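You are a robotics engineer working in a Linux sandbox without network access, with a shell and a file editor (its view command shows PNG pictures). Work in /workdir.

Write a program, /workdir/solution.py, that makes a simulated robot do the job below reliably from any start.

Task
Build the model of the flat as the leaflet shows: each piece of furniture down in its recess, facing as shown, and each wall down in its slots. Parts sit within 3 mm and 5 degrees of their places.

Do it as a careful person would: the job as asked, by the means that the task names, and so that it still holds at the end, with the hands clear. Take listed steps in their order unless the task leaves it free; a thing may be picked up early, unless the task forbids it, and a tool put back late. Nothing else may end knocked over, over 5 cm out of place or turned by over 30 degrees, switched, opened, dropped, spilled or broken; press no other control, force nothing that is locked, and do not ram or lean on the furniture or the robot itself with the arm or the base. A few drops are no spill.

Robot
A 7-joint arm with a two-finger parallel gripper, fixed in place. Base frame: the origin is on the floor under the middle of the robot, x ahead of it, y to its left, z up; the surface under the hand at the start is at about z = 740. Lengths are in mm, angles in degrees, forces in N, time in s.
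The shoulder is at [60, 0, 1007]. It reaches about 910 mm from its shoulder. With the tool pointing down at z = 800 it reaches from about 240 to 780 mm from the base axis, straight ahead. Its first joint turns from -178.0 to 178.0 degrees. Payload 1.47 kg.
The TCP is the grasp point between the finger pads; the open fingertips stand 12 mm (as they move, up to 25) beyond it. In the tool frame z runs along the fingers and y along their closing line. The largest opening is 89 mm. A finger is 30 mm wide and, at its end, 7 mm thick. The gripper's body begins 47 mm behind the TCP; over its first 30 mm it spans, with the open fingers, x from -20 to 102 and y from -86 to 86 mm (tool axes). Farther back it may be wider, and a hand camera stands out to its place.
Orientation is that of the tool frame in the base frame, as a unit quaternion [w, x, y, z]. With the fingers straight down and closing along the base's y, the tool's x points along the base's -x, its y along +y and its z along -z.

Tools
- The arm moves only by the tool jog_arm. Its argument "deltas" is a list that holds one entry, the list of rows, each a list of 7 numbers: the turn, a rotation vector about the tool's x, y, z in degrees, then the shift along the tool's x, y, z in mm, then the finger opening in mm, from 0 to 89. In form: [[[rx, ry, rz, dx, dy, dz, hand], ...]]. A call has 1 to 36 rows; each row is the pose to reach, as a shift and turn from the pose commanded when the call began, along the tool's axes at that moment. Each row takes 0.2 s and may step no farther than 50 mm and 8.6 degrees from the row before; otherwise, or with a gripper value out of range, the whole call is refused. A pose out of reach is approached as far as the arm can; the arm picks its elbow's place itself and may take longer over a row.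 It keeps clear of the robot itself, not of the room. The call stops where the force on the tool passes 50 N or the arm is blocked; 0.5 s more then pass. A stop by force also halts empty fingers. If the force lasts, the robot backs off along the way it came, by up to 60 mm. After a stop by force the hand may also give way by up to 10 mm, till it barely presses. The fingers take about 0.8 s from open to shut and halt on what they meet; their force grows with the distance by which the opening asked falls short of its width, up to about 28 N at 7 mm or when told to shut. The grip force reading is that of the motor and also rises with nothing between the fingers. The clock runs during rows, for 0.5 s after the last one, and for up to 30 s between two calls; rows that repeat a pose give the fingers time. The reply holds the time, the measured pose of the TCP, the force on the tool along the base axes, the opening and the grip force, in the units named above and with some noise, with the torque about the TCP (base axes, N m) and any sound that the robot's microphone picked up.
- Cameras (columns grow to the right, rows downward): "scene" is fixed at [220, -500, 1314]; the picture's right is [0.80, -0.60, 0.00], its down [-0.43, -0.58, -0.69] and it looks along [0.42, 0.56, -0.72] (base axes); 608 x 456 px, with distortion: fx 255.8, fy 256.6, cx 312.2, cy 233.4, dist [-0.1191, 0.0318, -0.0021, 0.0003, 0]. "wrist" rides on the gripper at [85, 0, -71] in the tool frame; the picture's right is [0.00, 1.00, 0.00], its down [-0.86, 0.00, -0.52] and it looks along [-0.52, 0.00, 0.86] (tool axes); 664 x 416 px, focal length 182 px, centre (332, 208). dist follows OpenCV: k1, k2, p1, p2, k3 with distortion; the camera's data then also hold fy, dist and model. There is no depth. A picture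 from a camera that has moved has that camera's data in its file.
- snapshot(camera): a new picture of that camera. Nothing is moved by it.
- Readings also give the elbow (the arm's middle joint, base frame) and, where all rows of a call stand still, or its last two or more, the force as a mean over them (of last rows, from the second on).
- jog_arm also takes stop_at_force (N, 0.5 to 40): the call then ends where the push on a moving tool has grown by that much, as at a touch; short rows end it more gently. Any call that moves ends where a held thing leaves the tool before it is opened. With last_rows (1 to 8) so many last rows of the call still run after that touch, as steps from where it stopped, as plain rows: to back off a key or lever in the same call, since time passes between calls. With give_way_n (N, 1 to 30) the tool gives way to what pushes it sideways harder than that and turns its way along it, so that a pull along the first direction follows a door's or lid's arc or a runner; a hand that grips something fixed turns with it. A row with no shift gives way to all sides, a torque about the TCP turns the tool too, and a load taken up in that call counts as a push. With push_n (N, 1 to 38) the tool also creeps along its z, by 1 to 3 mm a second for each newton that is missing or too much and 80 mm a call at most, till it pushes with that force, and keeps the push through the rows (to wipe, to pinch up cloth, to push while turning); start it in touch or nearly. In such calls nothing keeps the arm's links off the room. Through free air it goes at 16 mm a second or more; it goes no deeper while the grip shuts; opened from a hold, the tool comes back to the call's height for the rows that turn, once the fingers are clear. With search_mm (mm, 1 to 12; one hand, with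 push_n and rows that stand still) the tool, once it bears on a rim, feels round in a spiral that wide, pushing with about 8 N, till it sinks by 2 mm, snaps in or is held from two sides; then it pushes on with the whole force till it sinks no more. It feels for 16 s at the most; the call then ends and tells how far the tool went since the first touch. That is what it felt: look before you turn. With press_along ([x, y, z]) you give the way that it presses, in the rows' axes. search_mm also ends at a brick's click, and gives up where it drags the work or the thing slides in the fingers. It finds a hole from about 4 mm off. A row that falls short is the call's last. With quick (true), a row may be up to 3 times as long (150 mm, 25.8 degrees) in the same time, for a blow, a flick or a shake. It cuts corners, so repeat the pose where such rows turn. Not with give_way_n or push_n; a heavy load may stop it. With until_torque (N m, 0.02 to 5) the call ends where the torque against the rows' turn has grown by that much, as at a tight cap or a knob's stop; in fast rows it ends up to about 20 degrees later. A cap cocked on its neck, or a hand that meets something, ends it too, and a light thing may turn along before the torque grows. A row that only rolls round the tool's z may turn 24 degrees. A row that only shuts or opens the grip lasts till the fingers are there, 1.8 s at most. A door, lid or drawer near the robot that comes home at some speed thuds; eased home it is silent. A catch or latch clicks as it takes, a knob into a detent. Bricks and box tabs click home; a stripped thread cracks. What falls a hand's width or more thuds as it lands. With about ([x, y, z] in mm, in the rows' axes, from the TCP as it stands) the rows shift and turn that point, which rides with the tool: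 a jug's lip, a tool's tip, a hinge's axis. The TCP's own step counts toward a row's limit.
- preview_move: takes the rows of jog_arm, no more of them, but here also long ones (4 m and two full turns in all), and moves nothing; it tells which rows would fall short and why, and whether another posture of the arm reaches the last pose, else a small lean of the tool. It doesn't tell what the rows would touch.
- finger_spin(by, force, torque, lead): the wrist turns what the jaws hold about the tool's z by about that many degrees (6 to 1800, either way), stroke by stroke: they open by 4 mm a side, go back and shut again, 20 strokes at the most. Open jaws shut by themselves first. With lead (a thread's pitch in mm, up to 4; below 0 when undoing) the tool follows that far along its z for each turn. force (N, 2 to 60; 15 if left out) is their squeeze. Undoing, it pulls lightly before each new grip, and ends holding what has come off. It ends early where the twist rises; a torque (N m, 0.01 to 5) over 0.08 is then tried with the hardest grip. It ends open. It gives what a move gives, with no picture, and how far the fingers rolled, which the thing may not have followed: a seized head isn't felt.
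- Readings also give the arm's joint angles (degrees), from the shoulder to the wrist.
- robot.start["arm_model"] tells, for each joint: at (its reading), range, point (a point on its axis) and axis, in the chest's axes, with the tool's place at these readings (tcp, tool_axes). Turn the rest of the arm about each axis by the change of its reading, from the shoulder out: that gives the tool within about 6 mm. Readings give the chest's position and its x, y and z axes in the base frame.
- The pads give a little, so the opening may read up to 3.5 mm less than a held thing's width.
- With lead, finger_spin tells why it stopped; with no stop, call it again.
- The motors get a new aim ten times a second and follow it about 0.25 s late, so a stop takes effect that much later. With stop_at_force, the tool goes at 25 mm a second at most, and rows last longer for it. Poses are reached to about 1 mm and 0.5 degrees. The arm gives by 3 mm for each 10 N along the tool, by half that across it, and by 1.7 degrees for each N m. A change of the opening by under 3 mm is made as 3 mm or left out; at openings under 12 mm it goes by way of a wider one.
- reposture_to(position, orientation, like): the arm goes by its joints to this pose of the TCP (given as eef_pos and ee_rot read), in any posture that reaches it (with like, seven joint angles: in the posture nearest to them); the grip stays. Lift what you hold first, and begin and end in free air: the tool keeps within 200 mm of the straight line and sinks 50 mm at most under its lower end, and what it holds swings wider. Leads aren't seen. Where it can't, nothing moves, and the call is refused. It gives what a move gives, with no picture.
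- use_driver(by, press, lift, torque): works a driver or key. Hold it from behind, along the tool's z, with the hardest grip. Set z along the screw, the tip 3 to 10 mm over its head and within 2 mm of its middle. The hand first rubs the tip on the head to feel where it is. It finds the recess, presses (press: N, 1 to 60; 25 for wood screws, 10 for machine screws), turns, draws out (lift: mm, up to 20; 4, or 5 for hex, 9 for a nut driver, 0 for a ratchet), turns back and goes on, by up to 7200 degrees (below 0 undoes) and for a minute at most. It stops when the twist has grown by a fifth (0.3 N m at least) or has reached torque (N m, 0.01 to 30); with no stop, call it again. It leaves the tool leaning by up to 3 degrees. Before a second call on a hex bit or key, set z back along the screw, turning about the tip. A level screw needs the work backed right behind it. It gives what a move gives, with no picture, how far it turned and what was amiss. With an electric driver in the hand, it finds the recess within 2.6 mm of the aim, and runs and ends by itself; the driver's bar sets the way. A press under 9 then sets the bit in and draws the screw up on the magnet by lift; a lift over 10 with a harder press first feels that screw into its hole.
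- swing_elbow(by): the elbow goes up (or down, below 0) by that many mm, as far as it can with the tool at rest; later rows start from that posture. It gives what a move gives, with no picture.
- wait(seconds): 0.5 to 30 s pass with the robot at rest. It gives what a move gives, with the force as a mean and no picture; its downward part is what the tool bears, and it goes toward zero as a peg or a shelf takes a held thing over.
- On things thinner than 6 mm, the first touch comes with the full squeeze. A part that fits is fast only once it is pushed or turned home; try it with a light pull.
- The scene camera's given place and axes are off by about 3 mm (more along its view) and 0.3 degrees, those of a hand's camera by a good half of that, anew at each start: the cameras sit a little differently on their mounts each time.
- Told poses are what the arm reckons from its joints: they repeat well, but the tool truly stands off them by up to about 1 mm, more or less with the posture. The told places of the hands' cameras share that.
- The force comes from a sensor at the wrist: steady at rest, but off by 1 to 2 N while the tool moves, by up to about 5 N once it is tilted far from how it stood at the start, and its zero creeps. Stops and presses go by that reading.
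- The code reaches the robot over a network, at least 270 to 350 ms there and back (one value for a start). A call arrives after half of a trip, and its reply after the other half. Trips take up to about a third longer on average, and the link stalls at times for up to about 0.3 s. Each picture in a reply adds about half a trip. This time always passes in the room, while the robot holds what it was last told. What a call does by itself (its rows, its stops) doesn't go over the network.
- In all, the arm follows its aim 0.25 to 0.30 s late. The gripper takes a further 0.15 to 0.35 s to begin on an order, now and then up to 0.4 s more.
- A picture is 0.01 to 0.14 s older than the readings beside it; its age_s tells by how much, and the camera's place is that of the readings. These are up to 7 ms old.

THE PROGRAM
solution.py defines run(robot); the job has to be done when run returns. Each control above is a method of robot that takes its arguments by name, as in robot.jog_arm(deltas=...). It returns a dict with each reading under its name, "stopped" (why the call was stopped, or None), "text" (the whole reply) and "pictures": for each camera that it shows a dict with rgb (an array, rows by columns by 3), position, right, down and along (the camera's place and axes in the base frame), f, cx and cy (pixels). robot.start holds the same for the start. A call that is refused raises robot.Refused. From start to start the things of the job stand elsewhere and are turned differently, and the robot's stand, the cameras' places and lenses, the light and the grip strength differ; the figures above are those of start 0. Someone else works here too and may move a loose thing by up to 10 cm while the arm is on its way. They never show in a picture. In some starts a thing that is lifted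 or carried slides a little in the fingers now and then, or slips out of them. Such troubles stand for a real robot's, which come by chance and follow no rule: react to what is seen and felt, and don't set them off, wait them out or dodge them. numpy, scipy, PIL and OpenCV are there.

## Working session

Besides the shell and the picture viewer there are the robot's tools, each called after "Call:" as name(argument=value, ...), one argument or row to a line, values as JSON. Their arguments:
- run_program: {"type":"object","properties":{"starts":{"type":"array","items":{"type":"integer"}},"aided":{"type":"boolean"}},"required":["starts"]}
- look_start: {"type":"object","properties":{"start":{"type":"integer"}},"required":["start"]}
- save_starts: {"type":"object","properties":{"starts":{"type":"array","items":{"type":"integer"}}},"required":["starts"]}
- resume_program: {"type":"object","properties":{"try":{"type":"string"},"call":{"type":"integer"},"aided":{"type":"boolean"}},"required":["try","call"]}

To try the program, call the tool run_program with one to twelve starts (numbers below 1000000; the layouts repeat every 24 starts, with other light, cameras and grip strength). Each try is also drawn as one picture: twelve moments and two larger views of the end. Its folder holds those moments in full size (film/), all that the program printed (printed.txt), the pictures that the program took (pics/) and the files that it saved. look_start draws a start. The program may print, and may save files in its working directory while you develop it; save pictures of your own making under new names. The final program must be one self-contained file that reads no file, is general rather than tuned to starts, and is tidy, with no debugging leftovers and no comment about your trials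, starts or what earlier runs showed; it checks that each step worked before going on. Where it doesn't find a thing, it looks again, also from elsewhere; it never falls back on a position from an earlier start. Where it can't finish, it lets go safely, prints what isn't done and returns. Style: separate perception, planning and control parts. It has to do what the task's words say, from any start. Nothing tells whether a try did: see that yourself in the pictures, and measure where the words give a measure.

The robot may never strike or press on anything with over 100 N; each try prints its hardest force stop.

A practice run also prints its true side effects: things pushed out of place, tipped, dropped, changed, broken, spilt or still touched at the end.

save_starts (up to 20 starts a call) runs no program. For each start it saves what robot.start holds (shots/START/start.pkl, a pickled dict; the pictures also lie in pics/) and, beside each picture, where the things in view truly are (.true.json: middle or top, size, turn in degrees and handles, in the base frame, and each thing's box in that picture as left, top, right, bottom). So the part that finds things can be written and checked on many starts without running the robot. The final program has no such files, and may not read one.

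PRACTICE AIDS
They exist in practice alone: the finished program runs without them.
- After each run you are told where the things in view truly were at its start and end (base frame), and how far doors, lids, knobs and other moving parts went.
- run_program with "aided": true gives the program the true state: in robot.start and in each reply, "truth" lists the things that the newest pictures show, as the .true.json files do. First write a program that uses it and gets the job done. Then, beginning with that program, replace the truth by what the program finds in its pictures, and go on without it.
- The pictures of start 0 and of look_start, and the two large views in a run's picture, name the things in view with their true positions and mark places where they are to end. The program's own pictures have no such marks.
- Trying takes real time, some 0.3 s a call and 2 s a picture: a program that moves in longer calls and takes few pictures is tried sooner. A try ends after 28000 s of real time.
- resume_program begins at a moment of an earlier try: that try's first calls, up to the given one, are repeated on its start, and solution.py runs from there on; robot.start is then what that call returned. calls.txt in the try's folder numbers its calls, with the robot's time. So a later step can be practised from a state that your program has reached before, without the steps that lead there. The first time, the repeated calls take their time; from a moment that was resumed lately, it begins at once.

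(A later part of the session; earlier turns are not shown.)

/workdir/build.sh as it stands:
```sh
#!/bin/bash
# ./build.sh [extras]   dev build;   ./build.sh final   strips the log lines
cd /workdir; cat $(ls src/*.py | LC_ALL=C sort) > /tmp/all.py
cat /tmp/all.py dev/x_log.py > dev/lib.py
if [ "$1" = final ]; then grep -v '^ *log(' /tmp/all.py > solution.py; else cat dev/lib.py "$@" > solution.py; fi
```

```bash
cd /workdir; ./build.sh dev/x_rec.py; python3 -c "import ast;ast.parse(open('solution.py').read())"; cat dev/x_rec.py dev/x_log.py dev/ev2.sh dev/s.sh
```

```text
# ---- development recorder
import pickle, sys as _sys, traceback, time as _time
_REC = dict(views=[], fits=[], states=[])
_fit_pose, _look, _run, _step = fit_pose, Arm.look, run, Builder.step
_names = {id(p.shape): p.name for p in PARTS}
_calls = [0]
class _P(pickle.Pickler):
    def persistent_id(self, o):
        return o.name if isinstance(o, Part) else None
def _dump(b):
    import io
    f = io.BytesIO()
    _P(f).dump(dict(scene=b.scene.__dict__, tone=b.tone, faced=b.faced, fallen=b.fallen, mount=b.arm.mount, offsets=b.arm.offsets, aim=b.arm.aim, ask=b.arm.ask))
    return f.getvalue()
class _Enough(BaseException): pass
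def _step2(self, part):
    if _time.time() - _T0 > globals().get("_LIMIT", 3300): raise _Enough()
    if self.hold is None:
        _REC["states"].append((_calls[0], part.name, _dump(self))); log("  @call", _calls[0], "cpu", round(_time.process_time()), "wall", round(_time.time() - _T0))
    return _step(self, part)
def _look2(self, camera="wrist"):
    v = _look(self, camera)
    if camera == "wrist":
        v.index = len(_REC["views"]); _REC["views"].append(dict(told=v.told, opening=self.opening, mount=self.mount, focal=v.focal, centre=v.centre, call=_calls[0]))
        log("  view", v.index) if _VIEWLOG else None
    return v
_VIEWLOG = True
_TRUTH, _B = [None], [None]
_update, _hinit, _binit = Hold.update, Hold.__init__, Builder.__init__
def _say_truth(h, view):
    T = _TRUTH[0]
    if not T: return
    T = T["things"] if isinstance(T, dict) else T
    t = [t for t in T if t["name"][6:] == h.part.name]
    if not t: return log("  TRUTH none")
    t = t[0]; _REC.setdefault("truth", {})[view.index] = t; P = view.tool @ h.pose; c = carry(P, h.part.shape.hull.centres[0])
    log("  TRUTH-est in tool axes", (np.array(t["centre"]) - c) @ view.tool[:3, :3], "yaw", round(wrap(t["yaw"] - heading(P)), 1), "tilt", t["tilt"], "est", round(lean(P), 1), "h", t["foot_top_z"][1] - t["foot_top_z"][0])
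def _update2(self, view, screens):
    _REC.setdefault("holds", []).append((self.part.name, view.index, self.pose.copy(), True, (screens.axes, screens.centres, screens.halves)))
    r = _update(self, view, screens); _say_truth(self, view); return r
def _hinit2(self, part, pose, opening, view, screens):
    _REC.setdefault("holds", []).append((part.name, view.index, pose.copy(), None, (screens.axes, screens.centres, screens.halves)))
    _hinit(self, part, pose, opening, view, screens); _say_truth(self, view)
Hold.update, Hold.__init__ = _update2, _hinit2
_survey = Builder.survey
def _survey2(self):
    blob = globals().get("_RESUME")
    if blob is None: return _survey(self)
    import io, base64
    class U(pickle.Unpickler):
        def persistent_load(s, n): return [p for p in PARTS if p.name == n][0]
    d = U(io.BytesIO(base64.b64decode(blob))).load()
    self.scene = Scene(d["scene"]["table"], d["scene"]["plate"]); self.scene.__dict__.update(d["scene"])
    self.tone, self.faced, self.fallen = d["tone"], d["faced"], d["fallen"]
    self.arm.mount, self.arm.offsets, self.arm.aim, self.arm.ask = d["mount"], d["offsets"], d["aim"], d["ask"]
    _calls[0] = _RESUME_CALL
Builder.survey = _survey2
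def fit_pose(shape, pose, views, slack, screens=Boxes(), *a, **k):
    f = _fit_pose(shape, pose, views, slack, screens, *a, **k)
    names = [fr.name for fr in traceback.extract_stack()][-6:-1]
    if "spot" not in names and "examine_both_ways" not in names:
        _REC["fits"].append(dict(name=_names.get(id(shape), type(shape).__name__), by=names, views=[getattr(v, "index", None) for v in views], pose=pose, out=f.pose, share=f.share, screens=(screens.axes, screens.centres, screens.halves)))
    return f
Arm.look, Builder.step = _look2, _step2
class _Counting:
    def __init__(self, r): self._r = r
    def __getattr__(self, k):
        a = getattr(self._r, k)
        if k in ("start", "Refused"): return a
        def f(*x, **y):
            _calls[0] += 1
            r = a(*x, **y)
            if k == "snapshot": _TRUTH[0] = r.get("truth")
            return r
        return f
def run(robot):
    global _T0
    _T0 = _time.time(); _LOG[0] = open("log.txt", "w")
    try:
        _run(_Counting(robot))
    except _Enough:
        log("TROUBLE out of time")
    except BaseException:
        log(traceback.format_exc()); raise
    finally:
        pickle.dump(_REC, open("rec.pkl", "wb"))


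_LOG = [None]
def log(*words):
    np.set_printoptions(precision=2, suppress=True, linewidth=200)
    if _LOG[0] is not None:
        print(*[np.round(w, 2) if isinstance(w, (float, np.ndarray)) else w for w in words], file=_LOG[0], flush=True)
#!/bin/bash
s=${1##*start}; /workdir/dev/p.sh $1 > /tmp/l$s
grep -n "TROUBLE\|DROP\|found again\| move\|stop:\|Error" /tmp/l$s | grep -v "on purpose" | sed 's/TROUBLE the //; s/the held thing left the tool.*/SLIP/; s/found again/found/' | sed -E 's/([0-9])\.[0-9]+/\1/g' | cut -c1-60 | awk -F: '{k=$0; sub(/^[0-9]+:/,"",k); if(k==p){n++}else{if(n)printf "(x%d) ",n+1; n=0; printf "| %s ",$0}; p=k} END{if(n)printf "(x%d)",n+1; print ""}'
#!/bin/bash
# short log of runs
for n in "$@"; do f=$(ls -d /workdir/runs/0${n}_*|head -1); echo "== $f"; grep -v "  rack \[\|  places\|in rack\|  fallen\|view\|@call\|hold ref\|  plate \|stop: \|  sight\|wall hold\|  ways" $f/log.txt | sed 's/np.float64//g' | awk '/^[a-z ]+$/ {name=$0; next} /  seated/ {printf "%s:%s/%s ", name, $2, $7; s=1; next} {if (s) print ""; s=0; print}' | cut -c1-330; echo; done
```

Call:
run_program(
  starts=[80,81,82,83,84,85,86,87,88,89,90,91],
)

```text
start 80: the program ran to its end; ended at 1041 s after 565 calls; force stops 0; side effects: none; picture: runs/049_start80/film.png
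truly, at the start (base frame, mm): model sofa middle [353.0, -230.0, 757.0], turned -83.0 degrees; model coffee table middle [657.0, 53.0, 751.0], turned 39.0 degrees; model tv unit middle [700.0, -228.0, 765.0], turned -89.0 degrees; model bed middle [572.0, -472.0, 760.0], turned 109.0 degrees; model bathtub middle [440.0, -472.0, 754.0], turned 179.0 degrees; model washstand middle [282.0, -212.0, 760.0], turned -42.0 degrees; model desk middle [409.0, -358.0, 765.0], turned -51.0 degrees; model kitchen island middle [472.0, -209.0, 761.0], turned 29.0 degrees; model kitchen counter middle [602.0, -192.0, 761.0], turned -146.0 degrees; model larder middle [535.0, -302.0, 783.0], turned 42.0 degrees; model wardrobe middle [572.0, -378.0, 781.0], turned 58.0 degrees; model long inner wall middle [520.0, 351.0, 798.0], turned -9.0 degrees; model short inner wall middle [514.0, 312.0, 798.0], turned -9.0 degrees; model entrance wall middle [533.0, 430.0, 798.0], turned -9.0 degrees; model side wall middle [526.0, 391.0, 798.0], turned -9.0 degrees; model back wall middle [545.0, 509.0, 798.0], turned -9.0 degrees
truly, at the end (base frame, mm): model sofa middle [399.0, 40.0, 778.0], turned -180.0 degrees; model coffee table middle [398.0, 115.0, 773.0], turned -141.0 degrees; model tv unit middle [393.0, 187.0, 786.0], turned 0.0 degrees; model bed middle [543.0, -72.0, 781.0], turned -89.0 degrees; model bathtub middle [386.0, -80.0, 775.0], turned 0.0 degrees; model washstand middle [363.0, -10.0, 781.0], turned 90.0 degrees; model desk middle [572.0, -12.0, 786.0], turned -90.0 degrees; model kitchen island middle [508.0, 155.0, 782.0], turned 90.0 degrees; model kitchen counter middle [571.0, 135.0, 782.0], turned -90.0 degrees; model larder middle [548.0, 35.0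, 804.0], turned 180.0 degrees; model wardrobe middle [448.0, -69.0, 802.0], turned 90.0 degrees; model long inner wall middle [468.0, 15.0, 805.0], turned 0.0 degrees; model short inner wall middle [428.0, -44.0, 805.0], turned -90.0 degrees; model entrance wall middle [468.0, 203.0, 805.0], turned 0.0 degrees; model side wall middle [468.0, -103.0, 805.0], turned -180.0 degrees; model back wall middle [591.0, 50.0, 805.0], turned -90.0 degrees
The flat is built.

start 81: the program ran to its end; ended at 1210 s after 618 calls; force stops 0; side effects: none; picture: runs/049_start81/film.png
truly, at the start (base frame, mm): model sofa middle [459.0, -404.0, 757.0], turned -11.0 degrees; model coffee table middle [388.0, -496.0, 751.0], turned -120.0 degrees; model tv unit middle [564.0, -518.0, 765.0], turned -39.0 degrees; model bed middle [567.0, -359.0, 760.0], turned -100.0 degrees; model bathtub middle [544.0, -286.0, 754.0], turned 166.0 degrees; model washstand middle [819.0, -303.0, 760.0], turned -149.0 degrees; model desk middle [543.0, -432.0, 765.0], turned 17.0 degrees; model kitchen island middle [749.0, -105.0, 761.0], turned 93.0 degrees; model kitchen counter middle [806.0, -405.0, 761.0], turned 29.0 degrees; model larder middle [674.0, -350.0, 783.0], turned 124.0 degrees; model wardrobe middle [456.0, -490.0, 781.0], turned -34.0 degrees; model long inner wall middle [658.0, 229.0, 798.0], turned 18.0 degrees; model short inner wall middle [670.0, 191.0, 798.0], turned 18.0 degrees; model entrance wall middle [632.0, 305.0, 798.0], turned 18.0 degrees; model side wall middle [645.0, 267.0, 798.0], turned 18.0 degrees; model back wall middle [607.0, 381.0, 798.0], turned 18.0 degrees
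truly, at the end (base frame, mm): model sofa middle [499.0, -60.0, 778.0], turned -180.0 degrees; model coffee table middle [498.0, 15.0, 773.0], turned -120.0 degrees; model tv unit middle [493.0, 87.0, 786.0], turned 0.0 degrees; model bed middle [643.0, -172.0, 781.0], turned -90.0 degrees; model bathtub middle [487.0, -180.0, 775.0], turned 180.0 degrees; model washstand middle [463.0, -110.0, 781.0], turned 90.0 degrees; model desk middle [672.0, -112.0, 786.0], turned -90.0 degrees; model kitchen island middle [608.0, 55.0, 782.0], turned 90.0 degrees; model kitchen counter middle [671.0, 35.0, 782.0], turned -90.0 degrees; model larder middle [648.0, -65.0, 804.0], turned 180.0 degrees; model wardrobe middle [548.0, -169.0, 802.0], turned 90.0 degrees; model long inner wall middle [568.0, -85.0, 805.0], turned 0.0 degrees; model short inner wall middle [528.0, -144.0, 805.0], turned -90.0 degrees; model entrance wall middle [568.0, 103.0, 805.0], turned 0.0 degrees; model side wall middle [568.0, -203.0, 805.0], turned 0.0 degrees; model back wall middle [691.0, -50.0, 805.0], turned -90.0 degrees
The flat is built.

start 82: the program ran to its end; ended at 1053 s after 582 calls; force stops 0; side effects: none; picture: runs/049_start82/film.png
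truly, at the start (base frame, mm): model sofa middle [382.0, -159.0, 757.0], turned -7.0 degrees; model coffee table middle [648.0, -105.0, 751.0], turned -117.0 degrees; model tv unit middle [289.0, -134.0, 765.0], turned 100.0 degrees; model bed middle [344.0, -268.0, 760.0], turned -64.0 degrees; model bathtub middle [354.0, -472.0, 754.0], turned 123.0 degrees; model washstand middle [628.0, -359.0, 760.0], turned 47.0 degrees; model desk middle [452.0, -222.0, 765.0], turned -38.0 degrees; model kitchen island middle [367.0, -365.0, 761.0], turned 170.0 degrees; model kitchen counter middle [731.0, -313.0, 761.0], turned -115.0 degrees; model larder middle [519.0, -425.0, 783.0], turned 14.0 degrees; model wardrobe middle [516.0, -152.0, 781.0], turned -2.0 degrees; model long inner wall middle [561.0, 343.0, 798.0], turned 21.0 degrees; model short inner wall middle [575.0, 306.0, 798.0], turned 21.0 degrees; model entrance wall middle [532.0, 418.0, 798.0], turned 21.0 degrees; model side wall middle [546.0, 380.0, 798.0], turned 21.0 degrees; model back wall middle [503.0, 492.0, 798.0], turned 21.0 degrees
truly, at the end (base frame, mm): model sofa middle [399.0, 40.0, 778.0], turned -180.0 degrees; model coffee table middle [398.0, 115.0, 773.0], turned -100.0 degrees; model tv unit middle [393.0, 187.0, 786.0], turned 0.0 degrees; model bed middle [543.0, -72.0, 781.0], turned -90.0 degrees; model bathtub middle [386.0, -80.0, 775.0], turned -180.0 degrees; model washstand middle [363.0, -10.0, 781.0], turned 90.0 degrees; model desk middle [572.0, -12.0, 786.0], turned -90.0 degrees; model kitchen island middle [508.0, 155.0, 782.0], turned 90.0 degrees; model kitchen counter middle [571.0, 135.0, 782.0], turned -90.0 degrees; model larder middle [548.0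, 35.0, 804.0], turned -180.0 degrees; model wardrobe middle [448.0, -69.0, 802.0], turned 90.0 degrees; model long inner wall middle [468.0, 15.0, 805.0], turned 0.0 degrees; model short inner wall middle [428.0, -44.0, 805.0], turned -90.0 degrees; model entrance wall middle [468.0, 203.0, 805.0], turned 0.0 degrees; model side wall middle [468.0, -103.0, 805.0], turned 0.0 degrees; model back wall middle [591.0, 50.0, 805.0], turned -90.0 degrees
The flat is built.

start 83: the program ran to its end; ended at 1064 s after 546 calls; force stops 0; side effects: none; picture: runs/049_start83/film.png
truly, at the start (base frame, mm): model sofa middle [449.0, -194.0, 757.0], turned 115.0 degrees; model coffee table middle [615.0, -261.0, 751.0], turned -157.0 degrees; model tv unit middle [577.0, -132.0, 765.0], turned 53.0 degrees; model bed middle [709.0, -188.0, 760.0], turned 52.0 degrees; model bathtub middle [361.0, -277.0, 754.0], turned 92.0 degrees; model washstand middle [403.0, -386.0, 760.0], turned 116.0 degrees; model desk middle [717.0, -62.0, 765.0], turned 3.0 degrees; model kitchen island middle [686.0, -362.0, 761.0], turned 7.0 degrees; model kitchen counter middle [363.0, -160.0, 761.0], turned 84.0 degrees; model larder middle [527.0, -403.0, 783.0], turned 80.0 degrees; model wardrobe middle [452.0, -322.0, 781.0], turned -127.0 degrees; model long inner wall middle [506.0, 398.0, 798.0], turned -2.0 degrees; model short inner wall middle [504.0, 358.0, 798.0], turned -2.0 degrees; model entrance wall middle [508.0, 478.0, 798.0], turned -2.0 degrees; model side wall middle [507.0, 438.0, 798.0], turned -2.0 degrees; model back wall middle [510.0, 558.0, 798.0], turned -2.0 degrees
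truly, at the end (base frame, mm): model sofa middle [449.0, 90.0, 778.0], turned 180.0 degrees; model coffee table middle [448.0, 165.0, 773.0], turned -25.0 degrees; model tv unit middle [443.0, 237.0, 786.0], turned 0.0 degrees; model bed middle [594.0, -22.0, 781.0], turned -90.0 degrees; model bathtub middle [436.0, -30.0, 775.0], turned 0.0 degrees; model washstand middle [413.0, 40.0, 781.0], turned 90.0 degrees; model desk middle [622.0, 38.0, 786.0], turned -90.0 degrees; model kitchen island middle [558.0, 205.0, 782.0], turned 90.0 degrees; model kitchen counter middle [621.0, 185.0, 782.0], turned -90.0 degrees; model larder middle [598.0, 85.0, 804.0], turned 180.0 degrees; model wardrobe middle [498.0, -19.0, 802.0], turned 90.0 degrees; model long inner wall middle [518.0, 65.0, 805.0], turned 0.0 degrees; model short inner wall middle [478.0, 6.0, 805.0], turned -90.0 degrees; model entrance wall middle [518.0, 253.0, 805.0], turned 0.0 degrees; model side wall middle [518.0, -53.0, 805.0], turned 0.0 degrees; model back wall middle [641.0, 100.0, 805.0], turned -90.0 degrees
The flat is built.

start 84: the program ran to its end; ended at 1027 s after 552 calls; force stops 0; side effects: none; picture: runs/049_start84/film.png
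truly, at the start (base frame, mm): model sofa middle [286.0, -86.0, 757.0], turned 87.0 degrees; model coffee table middle [431.0, -177.0, 751.0], turned 46.0 degrees; model tv unit middle [502.0, -203.0, 765.0], turned -47.0 degrees; model bed middle [279.0, -416.0, 760.0], turned -176.0 degrees; model bathtub middle [501.0, -452.0, 754.0], turned -30.0 degrees; model washstand middle [664.0, -146.0, 760.0], turned -6.0 degrees; model desk middle [435.0, -257.0, 765.0], turned -116.0 degrees; model kitchen island middle [410.0, -345.0, 761.0], turned 156.0 degrees; model kitchen counter middle [648.0, -345.0, 761.0], turned -26.0 degrees; model larder middle [673.0, 19.0, 783.0], turned 122.0 degrees; model wardrobe middle [306.0, -194.0, 781.0], turned -68.0 degrees; model long inner wall middle [444.0, 314.0, 798.0], turned -11.0 degrees; model short inner wall middle [436.0, 275.0, 798.0], turned -11.0 degrees; model entrance wall middle [460.0, 393.0, 798.0], turned -11.0 degrees; model side wall middle [452.0, 353.0, 798.0], turned -11.0 degrees; model back wall middle [475.0, 471.0, 798.0], turned -11.0 degrees
truly, at the end (base frame, mm): model sofa middle [399.0, 40.0, 778.0], turned 180.0 degrees; model coffee table middle [398.0, 115.0, 773.0], turned -134.0 degrees; model tv unit middle [393.0, 187.0, 786.0], turned 0.0 degrees; model bed middle [544.0, -72.0, 781.0], turned -90.0 degrees; model bathtub middle [386.0, -80.0, 775.0], turned 0.0 degrees; model washstand middle [363.0, -10.0, 781.0], turned 90.0 degrees; model desk middle [572.0, -12.0, 786.0], turned -90.0 degrees; model kitchen island middle [508.0, 155.0, 782.0], turned 90.0 degrees; model kitchen counter middle [571.0, 135.0, 782.0], turned -90.0 degrees; model larder middle [548.0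, 35.0, 804.0], turned 180.0 degrees; model wardrobe middle [448.0, -69.0, 802.0], turned 90.0 degrees; model long inner wall middle [468.0, 15.0, 805.0], turned 0.0 degrees; model short inner wall middle [428.0, -44.0, 805.0], turned -90.0 degrees; model entrance wall middle [468.0, 203.0, 805.0], turned 0.0 degrees; model side wall middle [468.0, -103.0, 805.0], turned 0.0 degrees; model back wall middle [591.0, 50.0, 805.0], turned 90.0 degrees
The flat is built.

start 85: the program ran to its end; ended at 1287 s after 647 calls; force stops 0; side effects: none; picture: runs/049_start85/film.png
truly, at the start (base frame, mm): model sofa middle [371.0, 109.0, 757.0], turned 133.0 degrees; model coffee table middle [621.0, 65.0, 751.0], turned 51.0 degrees; model tv unit middle [482.0, 133.0, 765.0], turned 47.0 degrees; model bed middle [773.0, 310.0, 760.0], turned 144.0 degrees; model bathtub middle [784.0, 67.0, 754.0], turned -146.0 degrees; model washstand middle [597.0, -86.0, 760.0], turned 4.0 degrees; model desk middle [770.0, 167.0, 765.0], turned 22.0 degrees; model kitchen island middle [537.0, 222.0, 761.0], turned -138.0 degrees; model kitchen counter middle [689.0, 124.0, 761.0], turned 157.0 degrees; model larder middle [617.0, 219.0, 783.0], turned -114.0 degrees; model wardrobe middle [571.0, 96.0, 781.0], turned 14.0 degrees; model long inner wall middle [165.0, 567.0, 798.0], turned 53.0 degrees; model short inner wall middle [197.0, 543.0, 798.0], turned 53.0 degrees; model entrance wall middle [100.0, 614.0, 798.0], turned 53.0 degrees; model side wall middle [132.0, 590.0, 798.0], turned 53.0 degrees; model back wall middle [36.0, 662.0, 798.0], turned 53.0 degrees
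truly, at the end (base frame, mm): model sofa middle [325.0, 311.0, 778.0], turned -135.0 degrees; model coffee table middle [271.0, 363.0, 773.0], turned 51.0 degrees; model tv unit middle [216.0, 411.0, 786.0], turned 45.0 degrees; model bed middle [506.0, 333.0, 781.0], turned -45.0 degrees; model bathtub middle [401.0, 217.0, 775.0], turned 45.0 degrees; model washstand middle [334.0, 250.0, 781.0], turned 135.0 degrees; model desk middle [484.0, 396.0, 786.0], turned -45.0 degrees; model kitchen island middle [321.0, 469.0, 782.0], turned 135.0 degrees; model kitchen counter middle [379.0, 500.0, 782.0], turned -45.0 degrees; model larder middle [434.0, 413.0, 804.0], turned -135.0 degrees; model wardrobe middle [436.0, 268.0, 802.0], turned 135.0 degrees; model long inner wall middle [391.0, 342.0, 805.0], turned 45.0 degrees; model short inner wall middle [405.0, 272.0, 805.0], turned -45.0 degrees; model entrance wall middle [258.0, 475.0, 805.0], turned 45.0 degrees; model side wall middle [475.0, 259.0, 805.0], turned 45.0 degrees; model back wall middle [-8.0, 727.0, 743.0], turned 49.0 degrees
Not in place: back wall

start 86: the program ran to its end; ended at 1000 s after 541 calls; force stops 0; side effects: none; picture: runs/049_start86/film.png
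truly, at the start (base frame, mm): model sofa middle [392.0, -242.0, 757.0], turned -12.0 degrees; model coffee table middle [616.0, -497.0, 751.0], turned -133.0 degrees; model tv unit middle [376.0, -316.0, 765.0], turned 157.0 degrees; model bed middle [445.0, -514.0, 760.0], turned -158.0 degrees; model bathtub middle [400.0, -388.0, 754.0], turned -95.0 degrees; model washstand middle [671.0, -383.0, 760.0], turned -115.0 degrees; model desk middle [309.0, -503.0, 765.0], turned -140.0 degrees; model kitchen island middle [664.0, -162.0, 761.0], turned -117.0 degrees; model kitchen counter middle [522.0, -385.0, 761.0], turned -78.0 degrees; model larder middle [683.0, -293.0, 783.0], turned -30.0 degrees; model wardrobe middle [516.0, -256.0, 781.0], turned 113.0 degrees; model long inner wall middle [560.0, 265.0, 798.0], turned 12.0 degrees; model short inner wall middle [569.0, 226.0, 798.0], turned 12.0 degrees; model entrance wall middle [543.0, 343.0, 798.0], turned 12.0 degrees; model side wall middle [552.0, 304.0, 798.0], turned 12.0 degrees; model back wall middle [526.0, 422.0, 798.0], turned 12.0 degrees
truly, at the end (base frame, mm): model sofa middle [399.0, -10.0, 778.0], turned 180.0 degrees; model coffee table middle [398.0, 64.0, 773.0], turned -43.0 degrees; model tv unit middle [394.0, 137.0, 786.0], turned 0.0 degrees; model bed middle [543.0, -122.0, 781.0], turned -90.0 degrees; model bathtub middle [386.0, -130.0, 775.0], turned 180.0 degrees; model washstand middle [363.0, -60.0, 781.0], turned 90.0 degrees; model desk middle [572.0, -62.0, 786.0], turned -90.0 degrees; model kitchen island middle [508.0, 105.0, 782.0], turned 90.0 degrees; model kitchen counter middle [572.0, 85.0, 782.0], turned -90.0 degrees; model larder middle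 [549.0, -15.0, 804.0], turned -180.0 degrees; model wardrobe middle [448.0, -119.0, 802.0], turned 90.0 degrees; model long inner wall middle [468.0, -35.0, 805.0], turned 0.0 degrees; model short inner wall middle [428.0, -94.0, 805.0], turned -90.0 degrees; model entrance wall middle [468.0, 153.0, 805.0], turned 0.0 degrees; model side wall middle [468.0, -153.0, 805.0], turned 0.0 degrees; model back wall middle [591.0, 0.0, 805.0], turned 90.0 degrees
The flat is built.

start 87: the program ran to its end; ended at 1195 s after 637 calls; force stops 0; side effects: none; picture: runs/049_start87/film.png
truly, at the start (base frame, mm): model sofa middle [683.0, 265.0, 757.0], turned 126.0 degrees; model coffee table middle [433.0, 189.0, 751.0], turned 67.0 degrees; model tv unit middle [538.0, 48.0, 765.0], turned 42.0 degrees; model bed middle [736.0, 60.0, 760.0], turned -163.0 degrees; model bathtub middle [541.0, 130.0, 754.0], turned -160.0 degrees; model washstand middle [623.0, 393.0, 760.0], turned -153.0 degrees; model desk middle [720.0, 175.0, 765.0], turned 2.0 degrees; model kitchen island middle [255.0, 280.0, 761.0], turned -44.0 degrees; model kitchen counter middle [624.0, 223.0, 761.0], turned -26.0 degrees; model larder middle [539.0, 515.0, 783.0], turned 151.0 degrees; model wardrobe middle [513.0, 271.0, 781.0], turned 4.0 degrees; model long inner wall middle [184.0, 648.0, 798.0], turned 53.0 degrees; model short inner wall middle [216.0, 623.0, 798.0], turned 53.0 degrees; model entrance wall middle [120.0, 696.0, 798.0], turned 53.0 degrees; model side wall middle [152.0, 672.0, 798.0], turned 53.0 degrees; model back wall middle [57.0, 745.0, 798.0], turned 53.0 degrees
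truly, at the end (base frame, mm): model sofa middle [325.0, 381.0, 778.0], turned -135.0 degrees; model coffee table middle [271.0, 433.0, 773.0], turned -82.0 degrees; model tv unit middle [216.0, 481.0, 786.0], turned 45.0 degrees; model bed middle [506.0, 404.0, 781.0], turned -45.0 degrees; model bathtub middle [401.0, 287.0, 775.0], turned -135.0 degrees; model washstand middle [334.0, 321.0, 781.0], turned 135.0 degrees; model desk middle [484.0, 466.0, 786.0], turned -45.0 degrees; model kitchen island middle [320.0, 540.0, 782.0], turned 135.0 degrees; model kitchen counter middle [379.0, 570.0, 782.0], turned -45.0 degrees; model larder middle [434.0, 483.0, 804.0], turned -135.0 degrees; model wardrobe middle [437.0, 339.0, 802.0], turned 135.0 degrees; model long inner wall middle [391.0, 412.0, 805.0], turned 45.0 degrees; model short inner wall middle [404.0, 343.0, 805.0], turned -45.0 degrees; model entrance wall middle [258.0, 545.0, 805.0], turned 45.0 degrees; model side wall middle [474.0, 329.0, 805.0], turned -135.0 degrees; model back wall middle [453.0, 524.0, 805.0], turned -45.0 degrees
The flat is built.

start 88: the program ran to its end; ended at 1626 s after 780 calls; force stops 0; side effects: none; picture: runs/049_start88/film.png
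truly, at the start (base frame, mm): model sofa middle [426.0, -346.0, 757.0], turned -139.0 degrees; model coffee table middle [619.0, -436.0, 751.0], turned 50.0 degrees; model tv unit middle [345.0, -451.0, 765.0], turned -9.0 degrees; model bed middle [461.0, -527.0, 760.0], turned -84.0 degrees; model bathtub middle [325.0, -367.0, 754.0], turned -33.0 degrees; model washstand middle [552.0, -471.0, 760.0], turned -122.0 degrees; model desk middle [444.0, -265.0, 765.0], turned 179.0 degrees; model kitchen island middle [568.0, -252.0, 761.0], turned 70.0 degrees; model kitchen counter middle [761.0, -291.0, 761.0], turned 160.0 degrees; model larder middle [581.0, -334.0, 783.0], turned 160.0 degrees; model wardrobe middle [552.0, -399.0, 781.0], turned -173.0 degrees; model long inner wall middle [510.0, 299.0, 798.0], turned -1.0 degrees; model short inner wall middle [509.0, 259.0, 798.0], turned -1.0 degrees; model entrance wall middle [511.0, 379.0, 798.0], turned -1.0 degrees; model side wall middle [510.0, 339.0, 798.0], turned -1.0 degrees; model back wall middle [512.0, 459.0, 798.0], turned -1.0 degrees
truly, at the end (base frame, mm): model sofa middle [399.0, -10.0, 778.0], turned -180.0 degrees; model coffee table middle [398.0, 65.0, 773.0], turned 50.0 degrees; model tv unit middle [393.0, 137.0, 786.0], turned 0.0 degrees; model bed middle [543.0, -122.0, 781.0], turned -90.0 degrees; model bathtub middle [386.0, -130.0, 775.0], turned 0.0 degrees; model washstand middle [363.0, -60.0, 781.0], turned 90.0 degrees; model desk middle [572.0, -62.0, 786.0], turned -90.0 degrees; model kitchen island middle [508.0, 105.0, 782.0], turned 90.0 degrees; model kitchen counter middle [572.0, 85.0, 782.0], turned -90.0 degrees; model larder middle [548.0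, -15.0, 804.0], turned 180.0 degrees; model wardrobe middle [448.0, -119.0, 802.0], turned 90.0 degrees; model long inner wall middle [468.0, -35.0, 805.0], turned 0.0 degrees; model short inner wall middle [428.0, -94.0, 805.0], turned -90.0 degrees; model entrance wall middle [468.0, 153.0, 805.0], turned 0.0 degrees; model side wall middle [468.0, -153.0, 805.0], turned 0.0 degrees; model back wall middle [591.0, 0.0, 805.0], turned 90.0 degrees
The flat is built.

start 89: the program ran to its end; ended at 25 s after 16 calls; force stops 0; side effects: none; picture: runs/049_start89/film.png
truly, at the start (base frame, mm): model sofa middle [729.0, 167.0, 757.0], turned 126.0 degrees; model coffee table middle [583.0, 417.0, 751.0], turned -7.0 degrees; model tv unit middle [700.0, -69.0, 765.0], turned 104.0 degrees; model bed middle [536.0, 20.0, 760.0], turned -89.0 degrees; model bathtub middle [891.0, 155.0, 754.0], turned -97.0 degrees; model washstand middle [781.0, 60.0, 760.0], turned 72.0 degrees; model desk middle [610.0, -110.0, 765.0], turned -98.0 degrees; model kitchen island middle [591.0, 203.0, 761.0], turned 41.0 degrees; model kitchen counter middle [661.0, 336.0, 761.0], turned 136.0 degrees; model larder middle [756.0, 255.0, 783.0], turned 93.0 degrees; model wardrobe middle [710.0, 32.0, 781.0], turned -53.0 degrees; model long inner wall middle [244.0, 559.0, 798.0], turned 56.0 degrees; model short inner wall middle [277.0, 537.0, 798.0], turned 56.0 degrees; model entrance wall middle [178.0, 604.0, 798.0], turned 56.0 degrees; model side wall middle [211.0, 582.0, 798.0], turned 56.0 degrees; model back wall middle [112.0, 649.0, 798.0], turned 56.0 degrees
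truly, at the end (base frame, mm): model sofa middle [729.0, 167.0, 757.0], turned 126.0 degrees; model coffee table middle [583.0, 417.0, 751.0], turned -7.0 degrees; model tv unit middle [700.0, -69.0, 765.0], turned 104.0 degrees; model bed middle [536.0, 20.0, 760.0], turned -89.0 degrees; model bathtub middle [891.0, 155.0, 754.0], turned -97.0 degrees; model washstand middle [781.0, 60.0, 760.0], turned 72.0 degrees; model desk middle [610.0, -110.0, 765.0], turned -98.0 degrees; model kitchen island middle [591.0, 203.0, 761.0], turned 41.0 degrees; model kitchen counter middle [661.0, 336.0, 761.0], turned 136.0 degrees; model larder middle [756.0, 255.0, 783.0], turned 93.0 degrees; model wardrobe middle [710.0, 32.0, 781.0], turned -53.0 degrees; model long inner wall middle [244.0, 559.0, 798.0], turned 56.0 degrees; model short inner wall middle [277.0, 537.0, 798.0], turned 56.0 degrees; model entrance wall middle [178.0, 604.0, 798.0], turned 56.0 degrees; model side wall middle [211.0, 582.0, 798.0], turned 56.0 degrees; model back wall middle [112.0, 649.0, 798.0], turned 56.0 degrees
Not in place: kitchen counter, kitchen island, tv unit, coffee table, sofa, desk, washstand, bathtub, bed, wardrobe, larder, long inner wall, short inner wall, side wall, entrance wall, balcony wall, back wall

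start 90: the program ran to its end; ended at 1716 s after 846 calls; force stops 0; side effects: none; picture: runs/049_start90/film.png
truly, at the start (base frame, mm): model sofa middle [322.0, -129.0, 757.0], turned -34.0 degrees; model coffee table middle [491.0, -357.0, 751.0], turned 23.0 degrees; model tv unit middle [658.0, -242.0, 765.0], turned 107.0 degrees; model bed middle [405.0, -446.0, 760.0], turned -169.0 degrees; model bathtub middle [346.0, -226.0, 754.0], turned 170.0 degrees; model washstand middle [600.0, -356.0, 760.0], turned 124.0 degrees; model desk middle [447.0, -244.0, 765.0], turned 36.0 degrees; model kitchen island middle [664.0, -11.0, 761.0], turned 91.0 degrees; model kitchen counter middle [299.0, -369.0, 761.0], turned -73.0 degrees; model larder middle [572.0, -146.0, 783.0], turned -122.0 degrees; model wardrobe middle [562.0, -228.0, 781.0], turned -161.0 degrees; model long inner wall middle [498.0, 400.0, 798.0], turned -13.0 degrees; model short inner wall middle [489.0, 361.0, 798.0], turned -13.0 degrees; model entrance wall middle [516.0, 478.0, 798.0], turned -13.0 degrees; model side wall middle [507.0, 439.0, 798.0], turned -13.0 degrees; model back wall middle [534.0, 556.0, 798.0], turned -13.0 degrees
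truly, at the end (base frame, mm): model sofa middle [399.0, 90.0, 778.0], turned 180.0 degrees; model coffee table middle [398.0, 165.0, 773.0], turned 23.0 degrees; model tv unit middle [393.0, 237.0, 786.0], turned 0.0 degrees; model bed middle [543.0, -22.0, 781.0], turned -90.0 degrees; model bathtub middle [386.0, -30.0, 775.0], turned 180.0 degrees; model washstand middle [363.0, 40.0, 781.0], turned 90.0 degrees; model desk middle [572.0, 38.0, 786.0], turned -90.0 degrees; model kitchen island middle [508.0, 205.0, 782.0], turned 90.0 degrees; model kitchen counter middle [571.0, 185.0, 782.0], turned -90.0 degrees; model larder middle [548.0, 85.0, 804.0], turned -180.0 degrees; model wardrobe middle [448.0, -18.0, 802.0], turned 90.0 degrees; model long inner wall middle [468.0, 65.0, 805.0], turned 0.0 degrees; model short inner wall middle [428.0, 6.0, 805.0], turned -90.0 degrees; model entrance wall middle [468.0, 253.0, 805.0], turned 0.0 degrees; model side wall middle [468.0, -53.0, 805.0], turned 0.0 degrees; model back wall middle [591.0, 100.0, 805.0], turned -90.0 degrees
The flat is built.

start 91: the program ran to its end; ended at 1020 s after 524 calls; force stops 0; side effects: none; picture: runs/049_start91/film.png
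truly, at the start (base frame, mm): model sofa middle [407.0, -179.0, 757.0], turned 8.0 degrees; model coffee table middle [378.0, -493.0, 751.0], turned -105.0 degrees; model tv unit middle [289.0, -173.0, 765.0], turned -72.0 degrees; model bed middle [368.0, -288.0, 760.0], turned 42.0 degrees; model bathtub middle [310.0, -449.0, 754.0], turned 109.0 degrees; model washstand middle [499.0, -453.0, 760.0], turned 57.0 degrees; model desk middle [713.0, -249.0, 765.0], turned 35.0 degrees; model kitchen island middle [516.0, -188.0, 761.0], turned -152.0 degrees; model kitchen counter middle [563.0, -339.0, 761.0], turned 61.0 degrees; model larder middle [597.0, -217.0, 783.0], turned -85.0 degrees; model wardrobe middle [475.0, -304.0, 781.0], turned 99.0 degrees; model long inner wall middle [541.0, 337.0, 798.0], turned -3.0 degrees; model short inner wall middle [538.0, 298.0, 798.0], turned -3.0 degrees; model entrance wall middle [545.0, 417.0, 798.0], turned -3.0 degrees; model side wall middle [543.0, 377.0, 798.0], turned -3.0 degrees; model back wall middle [550.0, 497.0, 798.0], turned -3.0 degrees
truly, at the end (base frame, mm): model sofa middle [399.0, 40.0, 778.0], turned 180.0 degrees; model coffee table middle [397.0, 115.0, 773.0], turned 75.0 degrees; model tv unit middle [393.0, 187.0, 786.0], turned 0.0 degrees; model bed middle [543.0, -72.0, 781.0], turned -90.0 degrees; model bathtub middle [386.0, -80.0, 775.0], turned -180.0 degrees; model washstand middle [363.0, -10.0, 781.0], turned 90.0 degrees; model desk middle [572.0, -11.0, 786.0], turned -90.0 degrees; model kitchen island middle [508.0, 155.0, 782.0], turned 90.0 degrees; model kitchen counter middle [571.0, 135.0, 782.0], turned -90.0 degrees; model larder middle [548.0, 35.0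, 804.0], turned 180.0 degrees; model wardrobe middle [448.0, -69.0, 802.0], turned 90.0 degrees; model long inner wall middle [468.0, 15.0, 805.0], turned 0.0 degrees; model short inner wall middle [428.0, -44.0, 805.0], turned -90.0 degrees; model entrance wall middle [468.0, 203.0, 805.0], turned 0.0 degrees; model side wall middle [468.0, -103.0, 805.0], turned 0.0 degrees; model back wall middle [591.0, 50.0, 805.0], turned -90.0 degrees
The flat is built.
```

```bash
cd /workdir; echo; cat runs/049_start89/log.txt | cut -c1-250; echo; cat runs/049_start89/calls.txt | cut -c1-200; ls runs/049_start89/pics
```

```text
  view 0
  view 1
  view 2
  view 3
  view 4
TROUBLE the plate doesn't look as the leaflet shows

1 0.2 s snapshot
2 5.4 s reposture_to
3 6.5 s jog_arm
4 6.9 s snapshot
5 9.3 s reposture_to
6 10.3 s jog_arm
7 10.7 s snapshot
8 13.4 s reposture_to
9 14.4 s jog_arm
10 14.8 s snapshot
11 19.0 s reposture_to
12 20.1 s jog_arm
13 20.4 s snapshot
14 23.3 s reposture_to
15 24.3 s jog_arm
16 24.6 s snapshot
000_scene.json
000_scene.png
000_wrist.json
000_wrist.png
001_scene.json
001_scene.png
005_wrist.json
005_wrist.png
008_wrist.json
008_wrist.png
012_wrist.json
012_wrist.png
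016_wrist.json
016_wrist.png
020_wrist.json
020_wrist.png
```

```bash
cd /workdir; for s in 80 81 82 83 84 85 86 87 88 90 91; do echo "== $s"; grep "TROUBLE\|aside" runs/049_start$s/log.txt | sed 's/TROUBLE the //' | cut -c1-70 | uniq -c | tr -s ' ' | tr '\n' '|'; echo; done
```

```text
== 80
 2 part slipped out of the fingers|
== 81
 1 move larder aside 3.3| 1 move kitchen counter aside 12.6| 1 part slipped out of the fingers| 1 move washstand aside 10.3| 1 part slipped out of the fingers|
== 82
 1 move kitchen counter aside 3.2| 1 part slipped out of the fingers| 1 short inner wall doesn't sit well in the fingers|
== 83
 3 part slipped out of the fingers|
== 84
 1 part slipped out of the fingers| 1 back wall doesn't sit well in the fingers|
== 85
 3 part slipped out of the fingers| 3 back wall can't be reached|
== 86
 1 kitchen counter has been moved|
== 87
 2 part slipped out of the fingers| 1 side wall met something on its way down|
== 88
 1 bathtub has been moved| 1 part slipped out of the fingers| 1 move wardrobe aside 2.2| 2 move wardrobe aside 2.8| 1 move wardrobe aside 2.7| 2 short inner wall met something on its way down| 1 part slipped out of the fingers| 1 move balcony wall aside 6.6| 1 fingers missed the balcony wall| 1 move balcony wall aside 6.1| 1 fingers missed the balcony wall| 1 move balcony wall aside 10.3|
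== 90
 1 kitchen island has been moved| 1 part slipped out of the fingers| 1 sofa isn't to be found| 1 move sofa aside 8.1| 1 part slipped out of the fingers| 1 move sofa aside 12.2| 1 move sofa aside 4.6| 1 sofa isn't where it was| 1 move sofa aside 4.7| 1 part slipped out of the fingers|
== 91
```

```bash
cd /workdir; python3 - <<'E'
from PIL import Image
d='runs/049_start89/pics/'
fs=['001_scene.png','005_wrist.png','008_wrist.png','012_wrist.png','016_wrist.png','020_wrist.png']
W=Image.new('RGB',(664*3,456*2))
for i,f in enumerate(fs): W.paste(Image.open(d+f),(664*(i%3),456*(i//3)))
W.save('/tmp/a.png')
E
cat src/d_finding.py
```

```text
# ======================================================================================
# Perception: finding things by their colours
# ======================================================================================

# A tone is log(red / green), log(blue / green) and log(brightness), counted from the table's.
PALETTE = {
    "table": ((0.0, 0.0, 0.0), (0.08, 0.08, 0.8)),
    "shadow": ((-0.15, -0.14, -1.0), (0.11, 0.11, 1.0)),
    "white": ((0.4, 0.23, 1.6), (0.1, 0.1, 0.45)),
    "pale": ((0.4, 0.22, 1.0), (0.1, 0.1, 0.45)),
    "grey": ((0.44, 0.38, -0.1), (0.1, 0.12, 0.5)),
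    "slate": ((0.38, 0.29, -1.0), (0.13, 0.13, 0.5)),
    "black": ((0.42, 0.28, -2.2), (0.2, 0.2, 0.9)),
    "blue": ((0.05, 0.6, 0.9), (0.13, 0.11, 0.5)),
    "pane": ((0.0, 0.38, 0.8), (0.11, 0.1, 0.6)),
    "teal": ((-0.6, 0.46, -0.4), (0.25, 0.1, 0.8)),
    "navy": ((-0.2, 1.6, -1.5), (0.3, 0.4, 0.7)),
    "green": ((-1.0, -0.3, -1.2), (0.4, 0.17, 0.7)),
    "yellow": ((0.62, -1.45, -0.3), (0.22, 0.6, 0.8)),
    "oak": ((0.85, -0.7, 0.0), (0.15, 0.4, 0.8)),
    "walnut": ((1.0, -0.8, -1.6), (0.18, 0.45, 1.2)),
    "brown": ((1.17, -0.53, -1.1), (0.18, 0.28, 0.6)),
    "orange": ((1.9, -1.05, -0.6), (0.25, 0.3, 0.6)),
}
CELL = 3.0


def tones_of(light):
    logs = np.log(light + 0.004)
    return np.stack([logs[..., 0] - logs[..., 1], logs[..., 2] - logs[..., 1], logs.mean(-1)], -1)


def table_tone(view, plate):
    """The table's tone, taken from all round the plate."""
    x, y = np.meshgrid(spread(-230, 230, 6), spread(-200, 200, 6))
    around = (np.abs(x) > PLATE_SIZE[0] / 2 + 10) | (np.abs(y) > PLATE_SIZE[1] / 2 + 10)
    points = carry(plate, np.c_[x[around], y[around], np.full(around.sum(), -PLATE_SIZE[2])])
    points = points[view.sees(points, PLATE.hull.at(plate))]
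    return np.median(tones_of(read_pixels(view.light, view.project(points))), axis=0)


def balance(view, reference):
    """Gives the view its tones. Returns the table's tone in it, or the old one without table."""
    tones = tones_of(view.light)
    table = tones[::3, ::3][np.abs(tones[::3, ::3, :2] - reference[:2]).max(2) < 0.12]
    own = np.median(table, axis=0) if len(table) > 600 else reference
    view.tones = tones - own.astype(np.float32)
    return np.r_[reference[:2], own[2]]


def likeness(tones, colour, shaded=False):
    """How well these tones go with the colour, from 0 to 1. Shade dims by much or little."""
    mean, width = np.array(PALETTE[colour], np.float32)
    if shaded:
        mean[2], width[2] = mean[2] - 1.2, 1.3
    miss = (tones - mean) / width
    if colour in ("slate", "black"):
        miss[..., 2] = np.maximum(miss[..., 2], 0)
    return 1 / (1 + (miss ** 2).sum(-1) ** 2 / 50)


def colour_match(shape, pose, views, screens):
    """How well the shape's faces have their colours, and how many pixels tell."""
    points = carry(pose, shape.face_points)
    normals = shape.face_normals @ pose[:3, :3].T
    screens = screens + shape.blocks.grown(-0.05).at(pose)
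    total = pixels = 0.0
    for view in views:
        rays = view.eye - points
        area = (rays * normals).sum(1) / np.linalg.norm(rays, axis=1) ** 3 * (3 * view.focal[0]) ** 2
        seen = area > 0
        seen[seen] = view.sees(points[seen], screens)
        if not seen.any():
            continue
        tones, area = read_pixels(view.tones, view.project(points[seen])), area[seen]
        colours, shaded = shape.face_colours[seen], normals[seen, 2] < 0.5
        for colour, side in set(zip(colours, shaded)):
            these = (colours == colour) & (shaded == side)
            total += likeness(tones[these], colour, side) @ area[these]
        pixels += area.sum()
    return total / max(pixels, 1e-6), pixels


class Ground:
    """What several views show on level planes over a piece of the table."""

    def __init__(self, views, frame, area, screens):
        self.views, self.frame, self.screens, self.planes, self.maps = views, frame, screens, {}, {}
        self.xs, self.ys = np.arange(*area[:2], CELL), np.arange(*area[2:], CELL)

    def _plane(self, height):
        if height not in self.planes:
            x, y = np.meshgrid(self.xs, self.ys)
            points = carry(self.frame, np.stack([x, y, np.full_like(x, height)], -1))
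            coarse = cv2.resize(points, None, fx=0.25, fy=0.25, interpolation=cv2.INTER_AREA)
            self.planes = {height: []}
            for view in self.views:
                rays = view.eye - coarse
                weight = rays[..., 2] ** 2 / np.linalg.norm(rays / 100, axis=2) ** 5 / 1e4
                weight *= view.sees(coarse.reshape(-1, 3), self.screens).reshape(weight.shape)
                weight = cv2.erode(cv2.resize(weight.astype(np.float32), x.shape[::-1]), np.ones((3, 3)))
                tones = read_pixels(view.tones, view.project(points))
                self.planes[height].append((tones, 1 - likeness(tones, "table"), weight))
        return self.planes[height]

    def map(self, colour, height):
        """How much of this colour the views see at each place of a plane."""
        if (colour, height) not in self.maps:
            plane = self._plane(height)
            total = sum(likeness(tones, colour) * covered * weight for tones, covered, weight in plane)
            self.maps[colour, height] = total / (sum(weight for _, _, weight in plane) + 1e-3)
        return self.maps[colour, height]

    def pose(self, row, column, height, yaw):
        return self.frame @ shift(self.xs[column], self.ys[row], height) @ turn(z=yaw)


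def top_layers(shape):
    """The upright shape from above: for each height and colour a mask, at 1 mm a pixel.

    The rim round the chief layer counts against it.
    """
    bare = shape.face_normals[:, 2] > 0.5
    bare[bare] = ~shape.blocks.grown(-0.05).hide(shape.face_points[bare], 1e5 * UP)
    points, colours = shape.face_points[bare], shape.face_colours[bare]
    half = int(CELL * np.ceil((np.hypot(*points[:, :2].T).max() + 10) / CELL))
    layers, heights = {}, np.round(points[:, 2] / 4) * 4
    for height, colour in sorted(set(zip(heights, colours))):
        mask = np.zeros((2 * half + 1,) * 2, np.float32)
        x, y = np.round(points[(heights == height) & (colours == colour), :2] + half).astype(int).T
        mask[y, x] = 1
        layers[height, colour] = cv2.dilate(mask, np.ones((3, 3)))
    whole = sum(layers.values())
    inner, outer = (cv2.dilate(whole, cv2.getStructuringElement(cv2.MORPH_ELLIPSE, (size, size))) > 0
                    for size in (5, 15))
    chief = max(layers, key=lambda key: layers[key].sum())
    layers = {key: mask / whole.sum() for key, mask in layers.items()}
    layers[chief] -= 0.6 * (outer & ~inner) / np.float32((outer & ~inner).sum())
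    return layers, half


def search(shape, ground, floor, solids, count):
    """The likeliest poses, clear of the solids, of a shape that stands on a floor."""
    layers, half = top_layers(shape)
    maps = {key: ground.map(key[1], floor + key[0]) for key in layers}
    size, yaws = int(2 * half / CELL) + 1, spread(0, 360, min(15, 300 / half))
    best = np.full((len(ground.ys), len(ground.xs)), -1.0, np.float32)
    best_yaw = np.zeros_like(best)
    for yaw in yaws:
        warp = cv2.getRotationMatrix2D((half, half), -yaw, 1 / CELL)
        warp[:, 2] += half / CELL - half
        match = sum(cv2.filter2D(maps[key], -1, CELL ** 2 * cv2.warpAffine(
            cv2.blur(mask, (3, 3)), warp, (size, size)), borderType=cv2.BORDER_REPLICATE)
            for key, mask in layers.items())
        best_yaw[match > best] = yaw
        best = np.maximum(best, match)
    poses, (x, y) = [], np.meshgrid(ground.xs, ground.ys)
    best[(x < TABLE_AREA[0] + 8) | (x > TABLE_AREA[1] - 8) | (y < TABLE_AREA[2] + 8)] = -1
    for _ in range(5 * count):
        row, column = np.unravel_index(best.argmax(), best.shape)
        if best[row, column] < 0.1 or len(poses) == count:
            break
        local = np.stack([x - x[row, column], y - y[row, column]], -1) @ turn(z=best_yaw[row, column])[:2, :2]
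        best[(np.abs(local) < shape.size[:2] / 2 + 8).all(2)] = -1
        pose = ground.pose(row, column, floor, best_yaw[row, column])
        if shape.hull.at(pose).gap(solids, 1) > -5:
            poses.append(pose)
    return poses


@dataclass
class Sighting:
    """Where a part seems to be, how well its edges and colours agree, and how much shows."""
    pose: np.ndarray
    edges: float
    colours: float
    pixels: float

    @property
    def score(self):
        return (self.edges + self.colours) / 2

    @property
    def merit(self):
        """A score that neither edges nor colours alone can earn."""
        return self.edges * self.colours


# How freely a thing may turn about and shift along its level axes and the vertical.
STANDING, RESTING = (0.01, 0.01, 5, 5, 5, 0.01), (0.01, 0.01, 5, 5, 5, 0.3)
NEARLY, PROPPED, TOPPLED = (1, 1, 5, 5, 5, 1), (5, 5, 5, 5, 5, 5), (15, 15, 15, 10, 10, 10)


def examine(shape, pose, views, screens, slack=RESTING, windows=(4, 3, 2, 1.5)):
    """Fits a shape near this pose, and tells how well it goes with the pictures."""
    frame = shift(*carry(pose, shape.hull.centres[0])) @ turn(z=heading(pose))
    fit = fit_pose(shape, pose, views, slack, screens, windows, frame)
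    return Sighting(fit.pose, fit.share, *colour_match(shape, fit.pose, views, screens))


def find_leaflet(views, plate):
    """The pose of the leaflet's foot, from where its paper ends and the table begins."""
    x, z = spread(-205, 205, 16), spread(5, 130, 16)
    foot, sides = np.c_[x, 0 * x, 0 * x], np.r_[np.c_[0 * z + 210, 0 * z, z], np.c_[0 * z - 210, 0 * z, z]]
    outward = np.sign(sides) * [7, 0, 0]
    paper = carry(LEAFLET_LEAN, np.r_[foot + 7 * UP, sides - outward])
    table = np.r_[foot - [0, 7, 0], carry(LEAFLET_LEAN, sides + outward)]
    points, signs = np.r_[paper, table], np.repeat([-1, 1], len(paper))
    places = np.array(list(itertools.product(np.arange(-300, 301, 8), np.arange(150, 400, 6), [-PLATE_SIZE[2]])))
    greens = [likeness(view.tones, "table") * ~view.covered(view.hand) for view in views]
    best = (-np.inf, None)
    for yaw in np.arange(-30, 31, 2):
        trial = carry(plate, places[:, None] + carry(turn(z=yaw), points))
        match = sum(read_pixels(np.pad(green, 1), view.project(trial) + 1) @ signs
                    for view, green in zip(views, greens))
        if match.max() > best[0]:
            best = (match.max(), plate @ shift(*places[match.argmax()]) @ turn(z=yaw))
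    return best[1]
```

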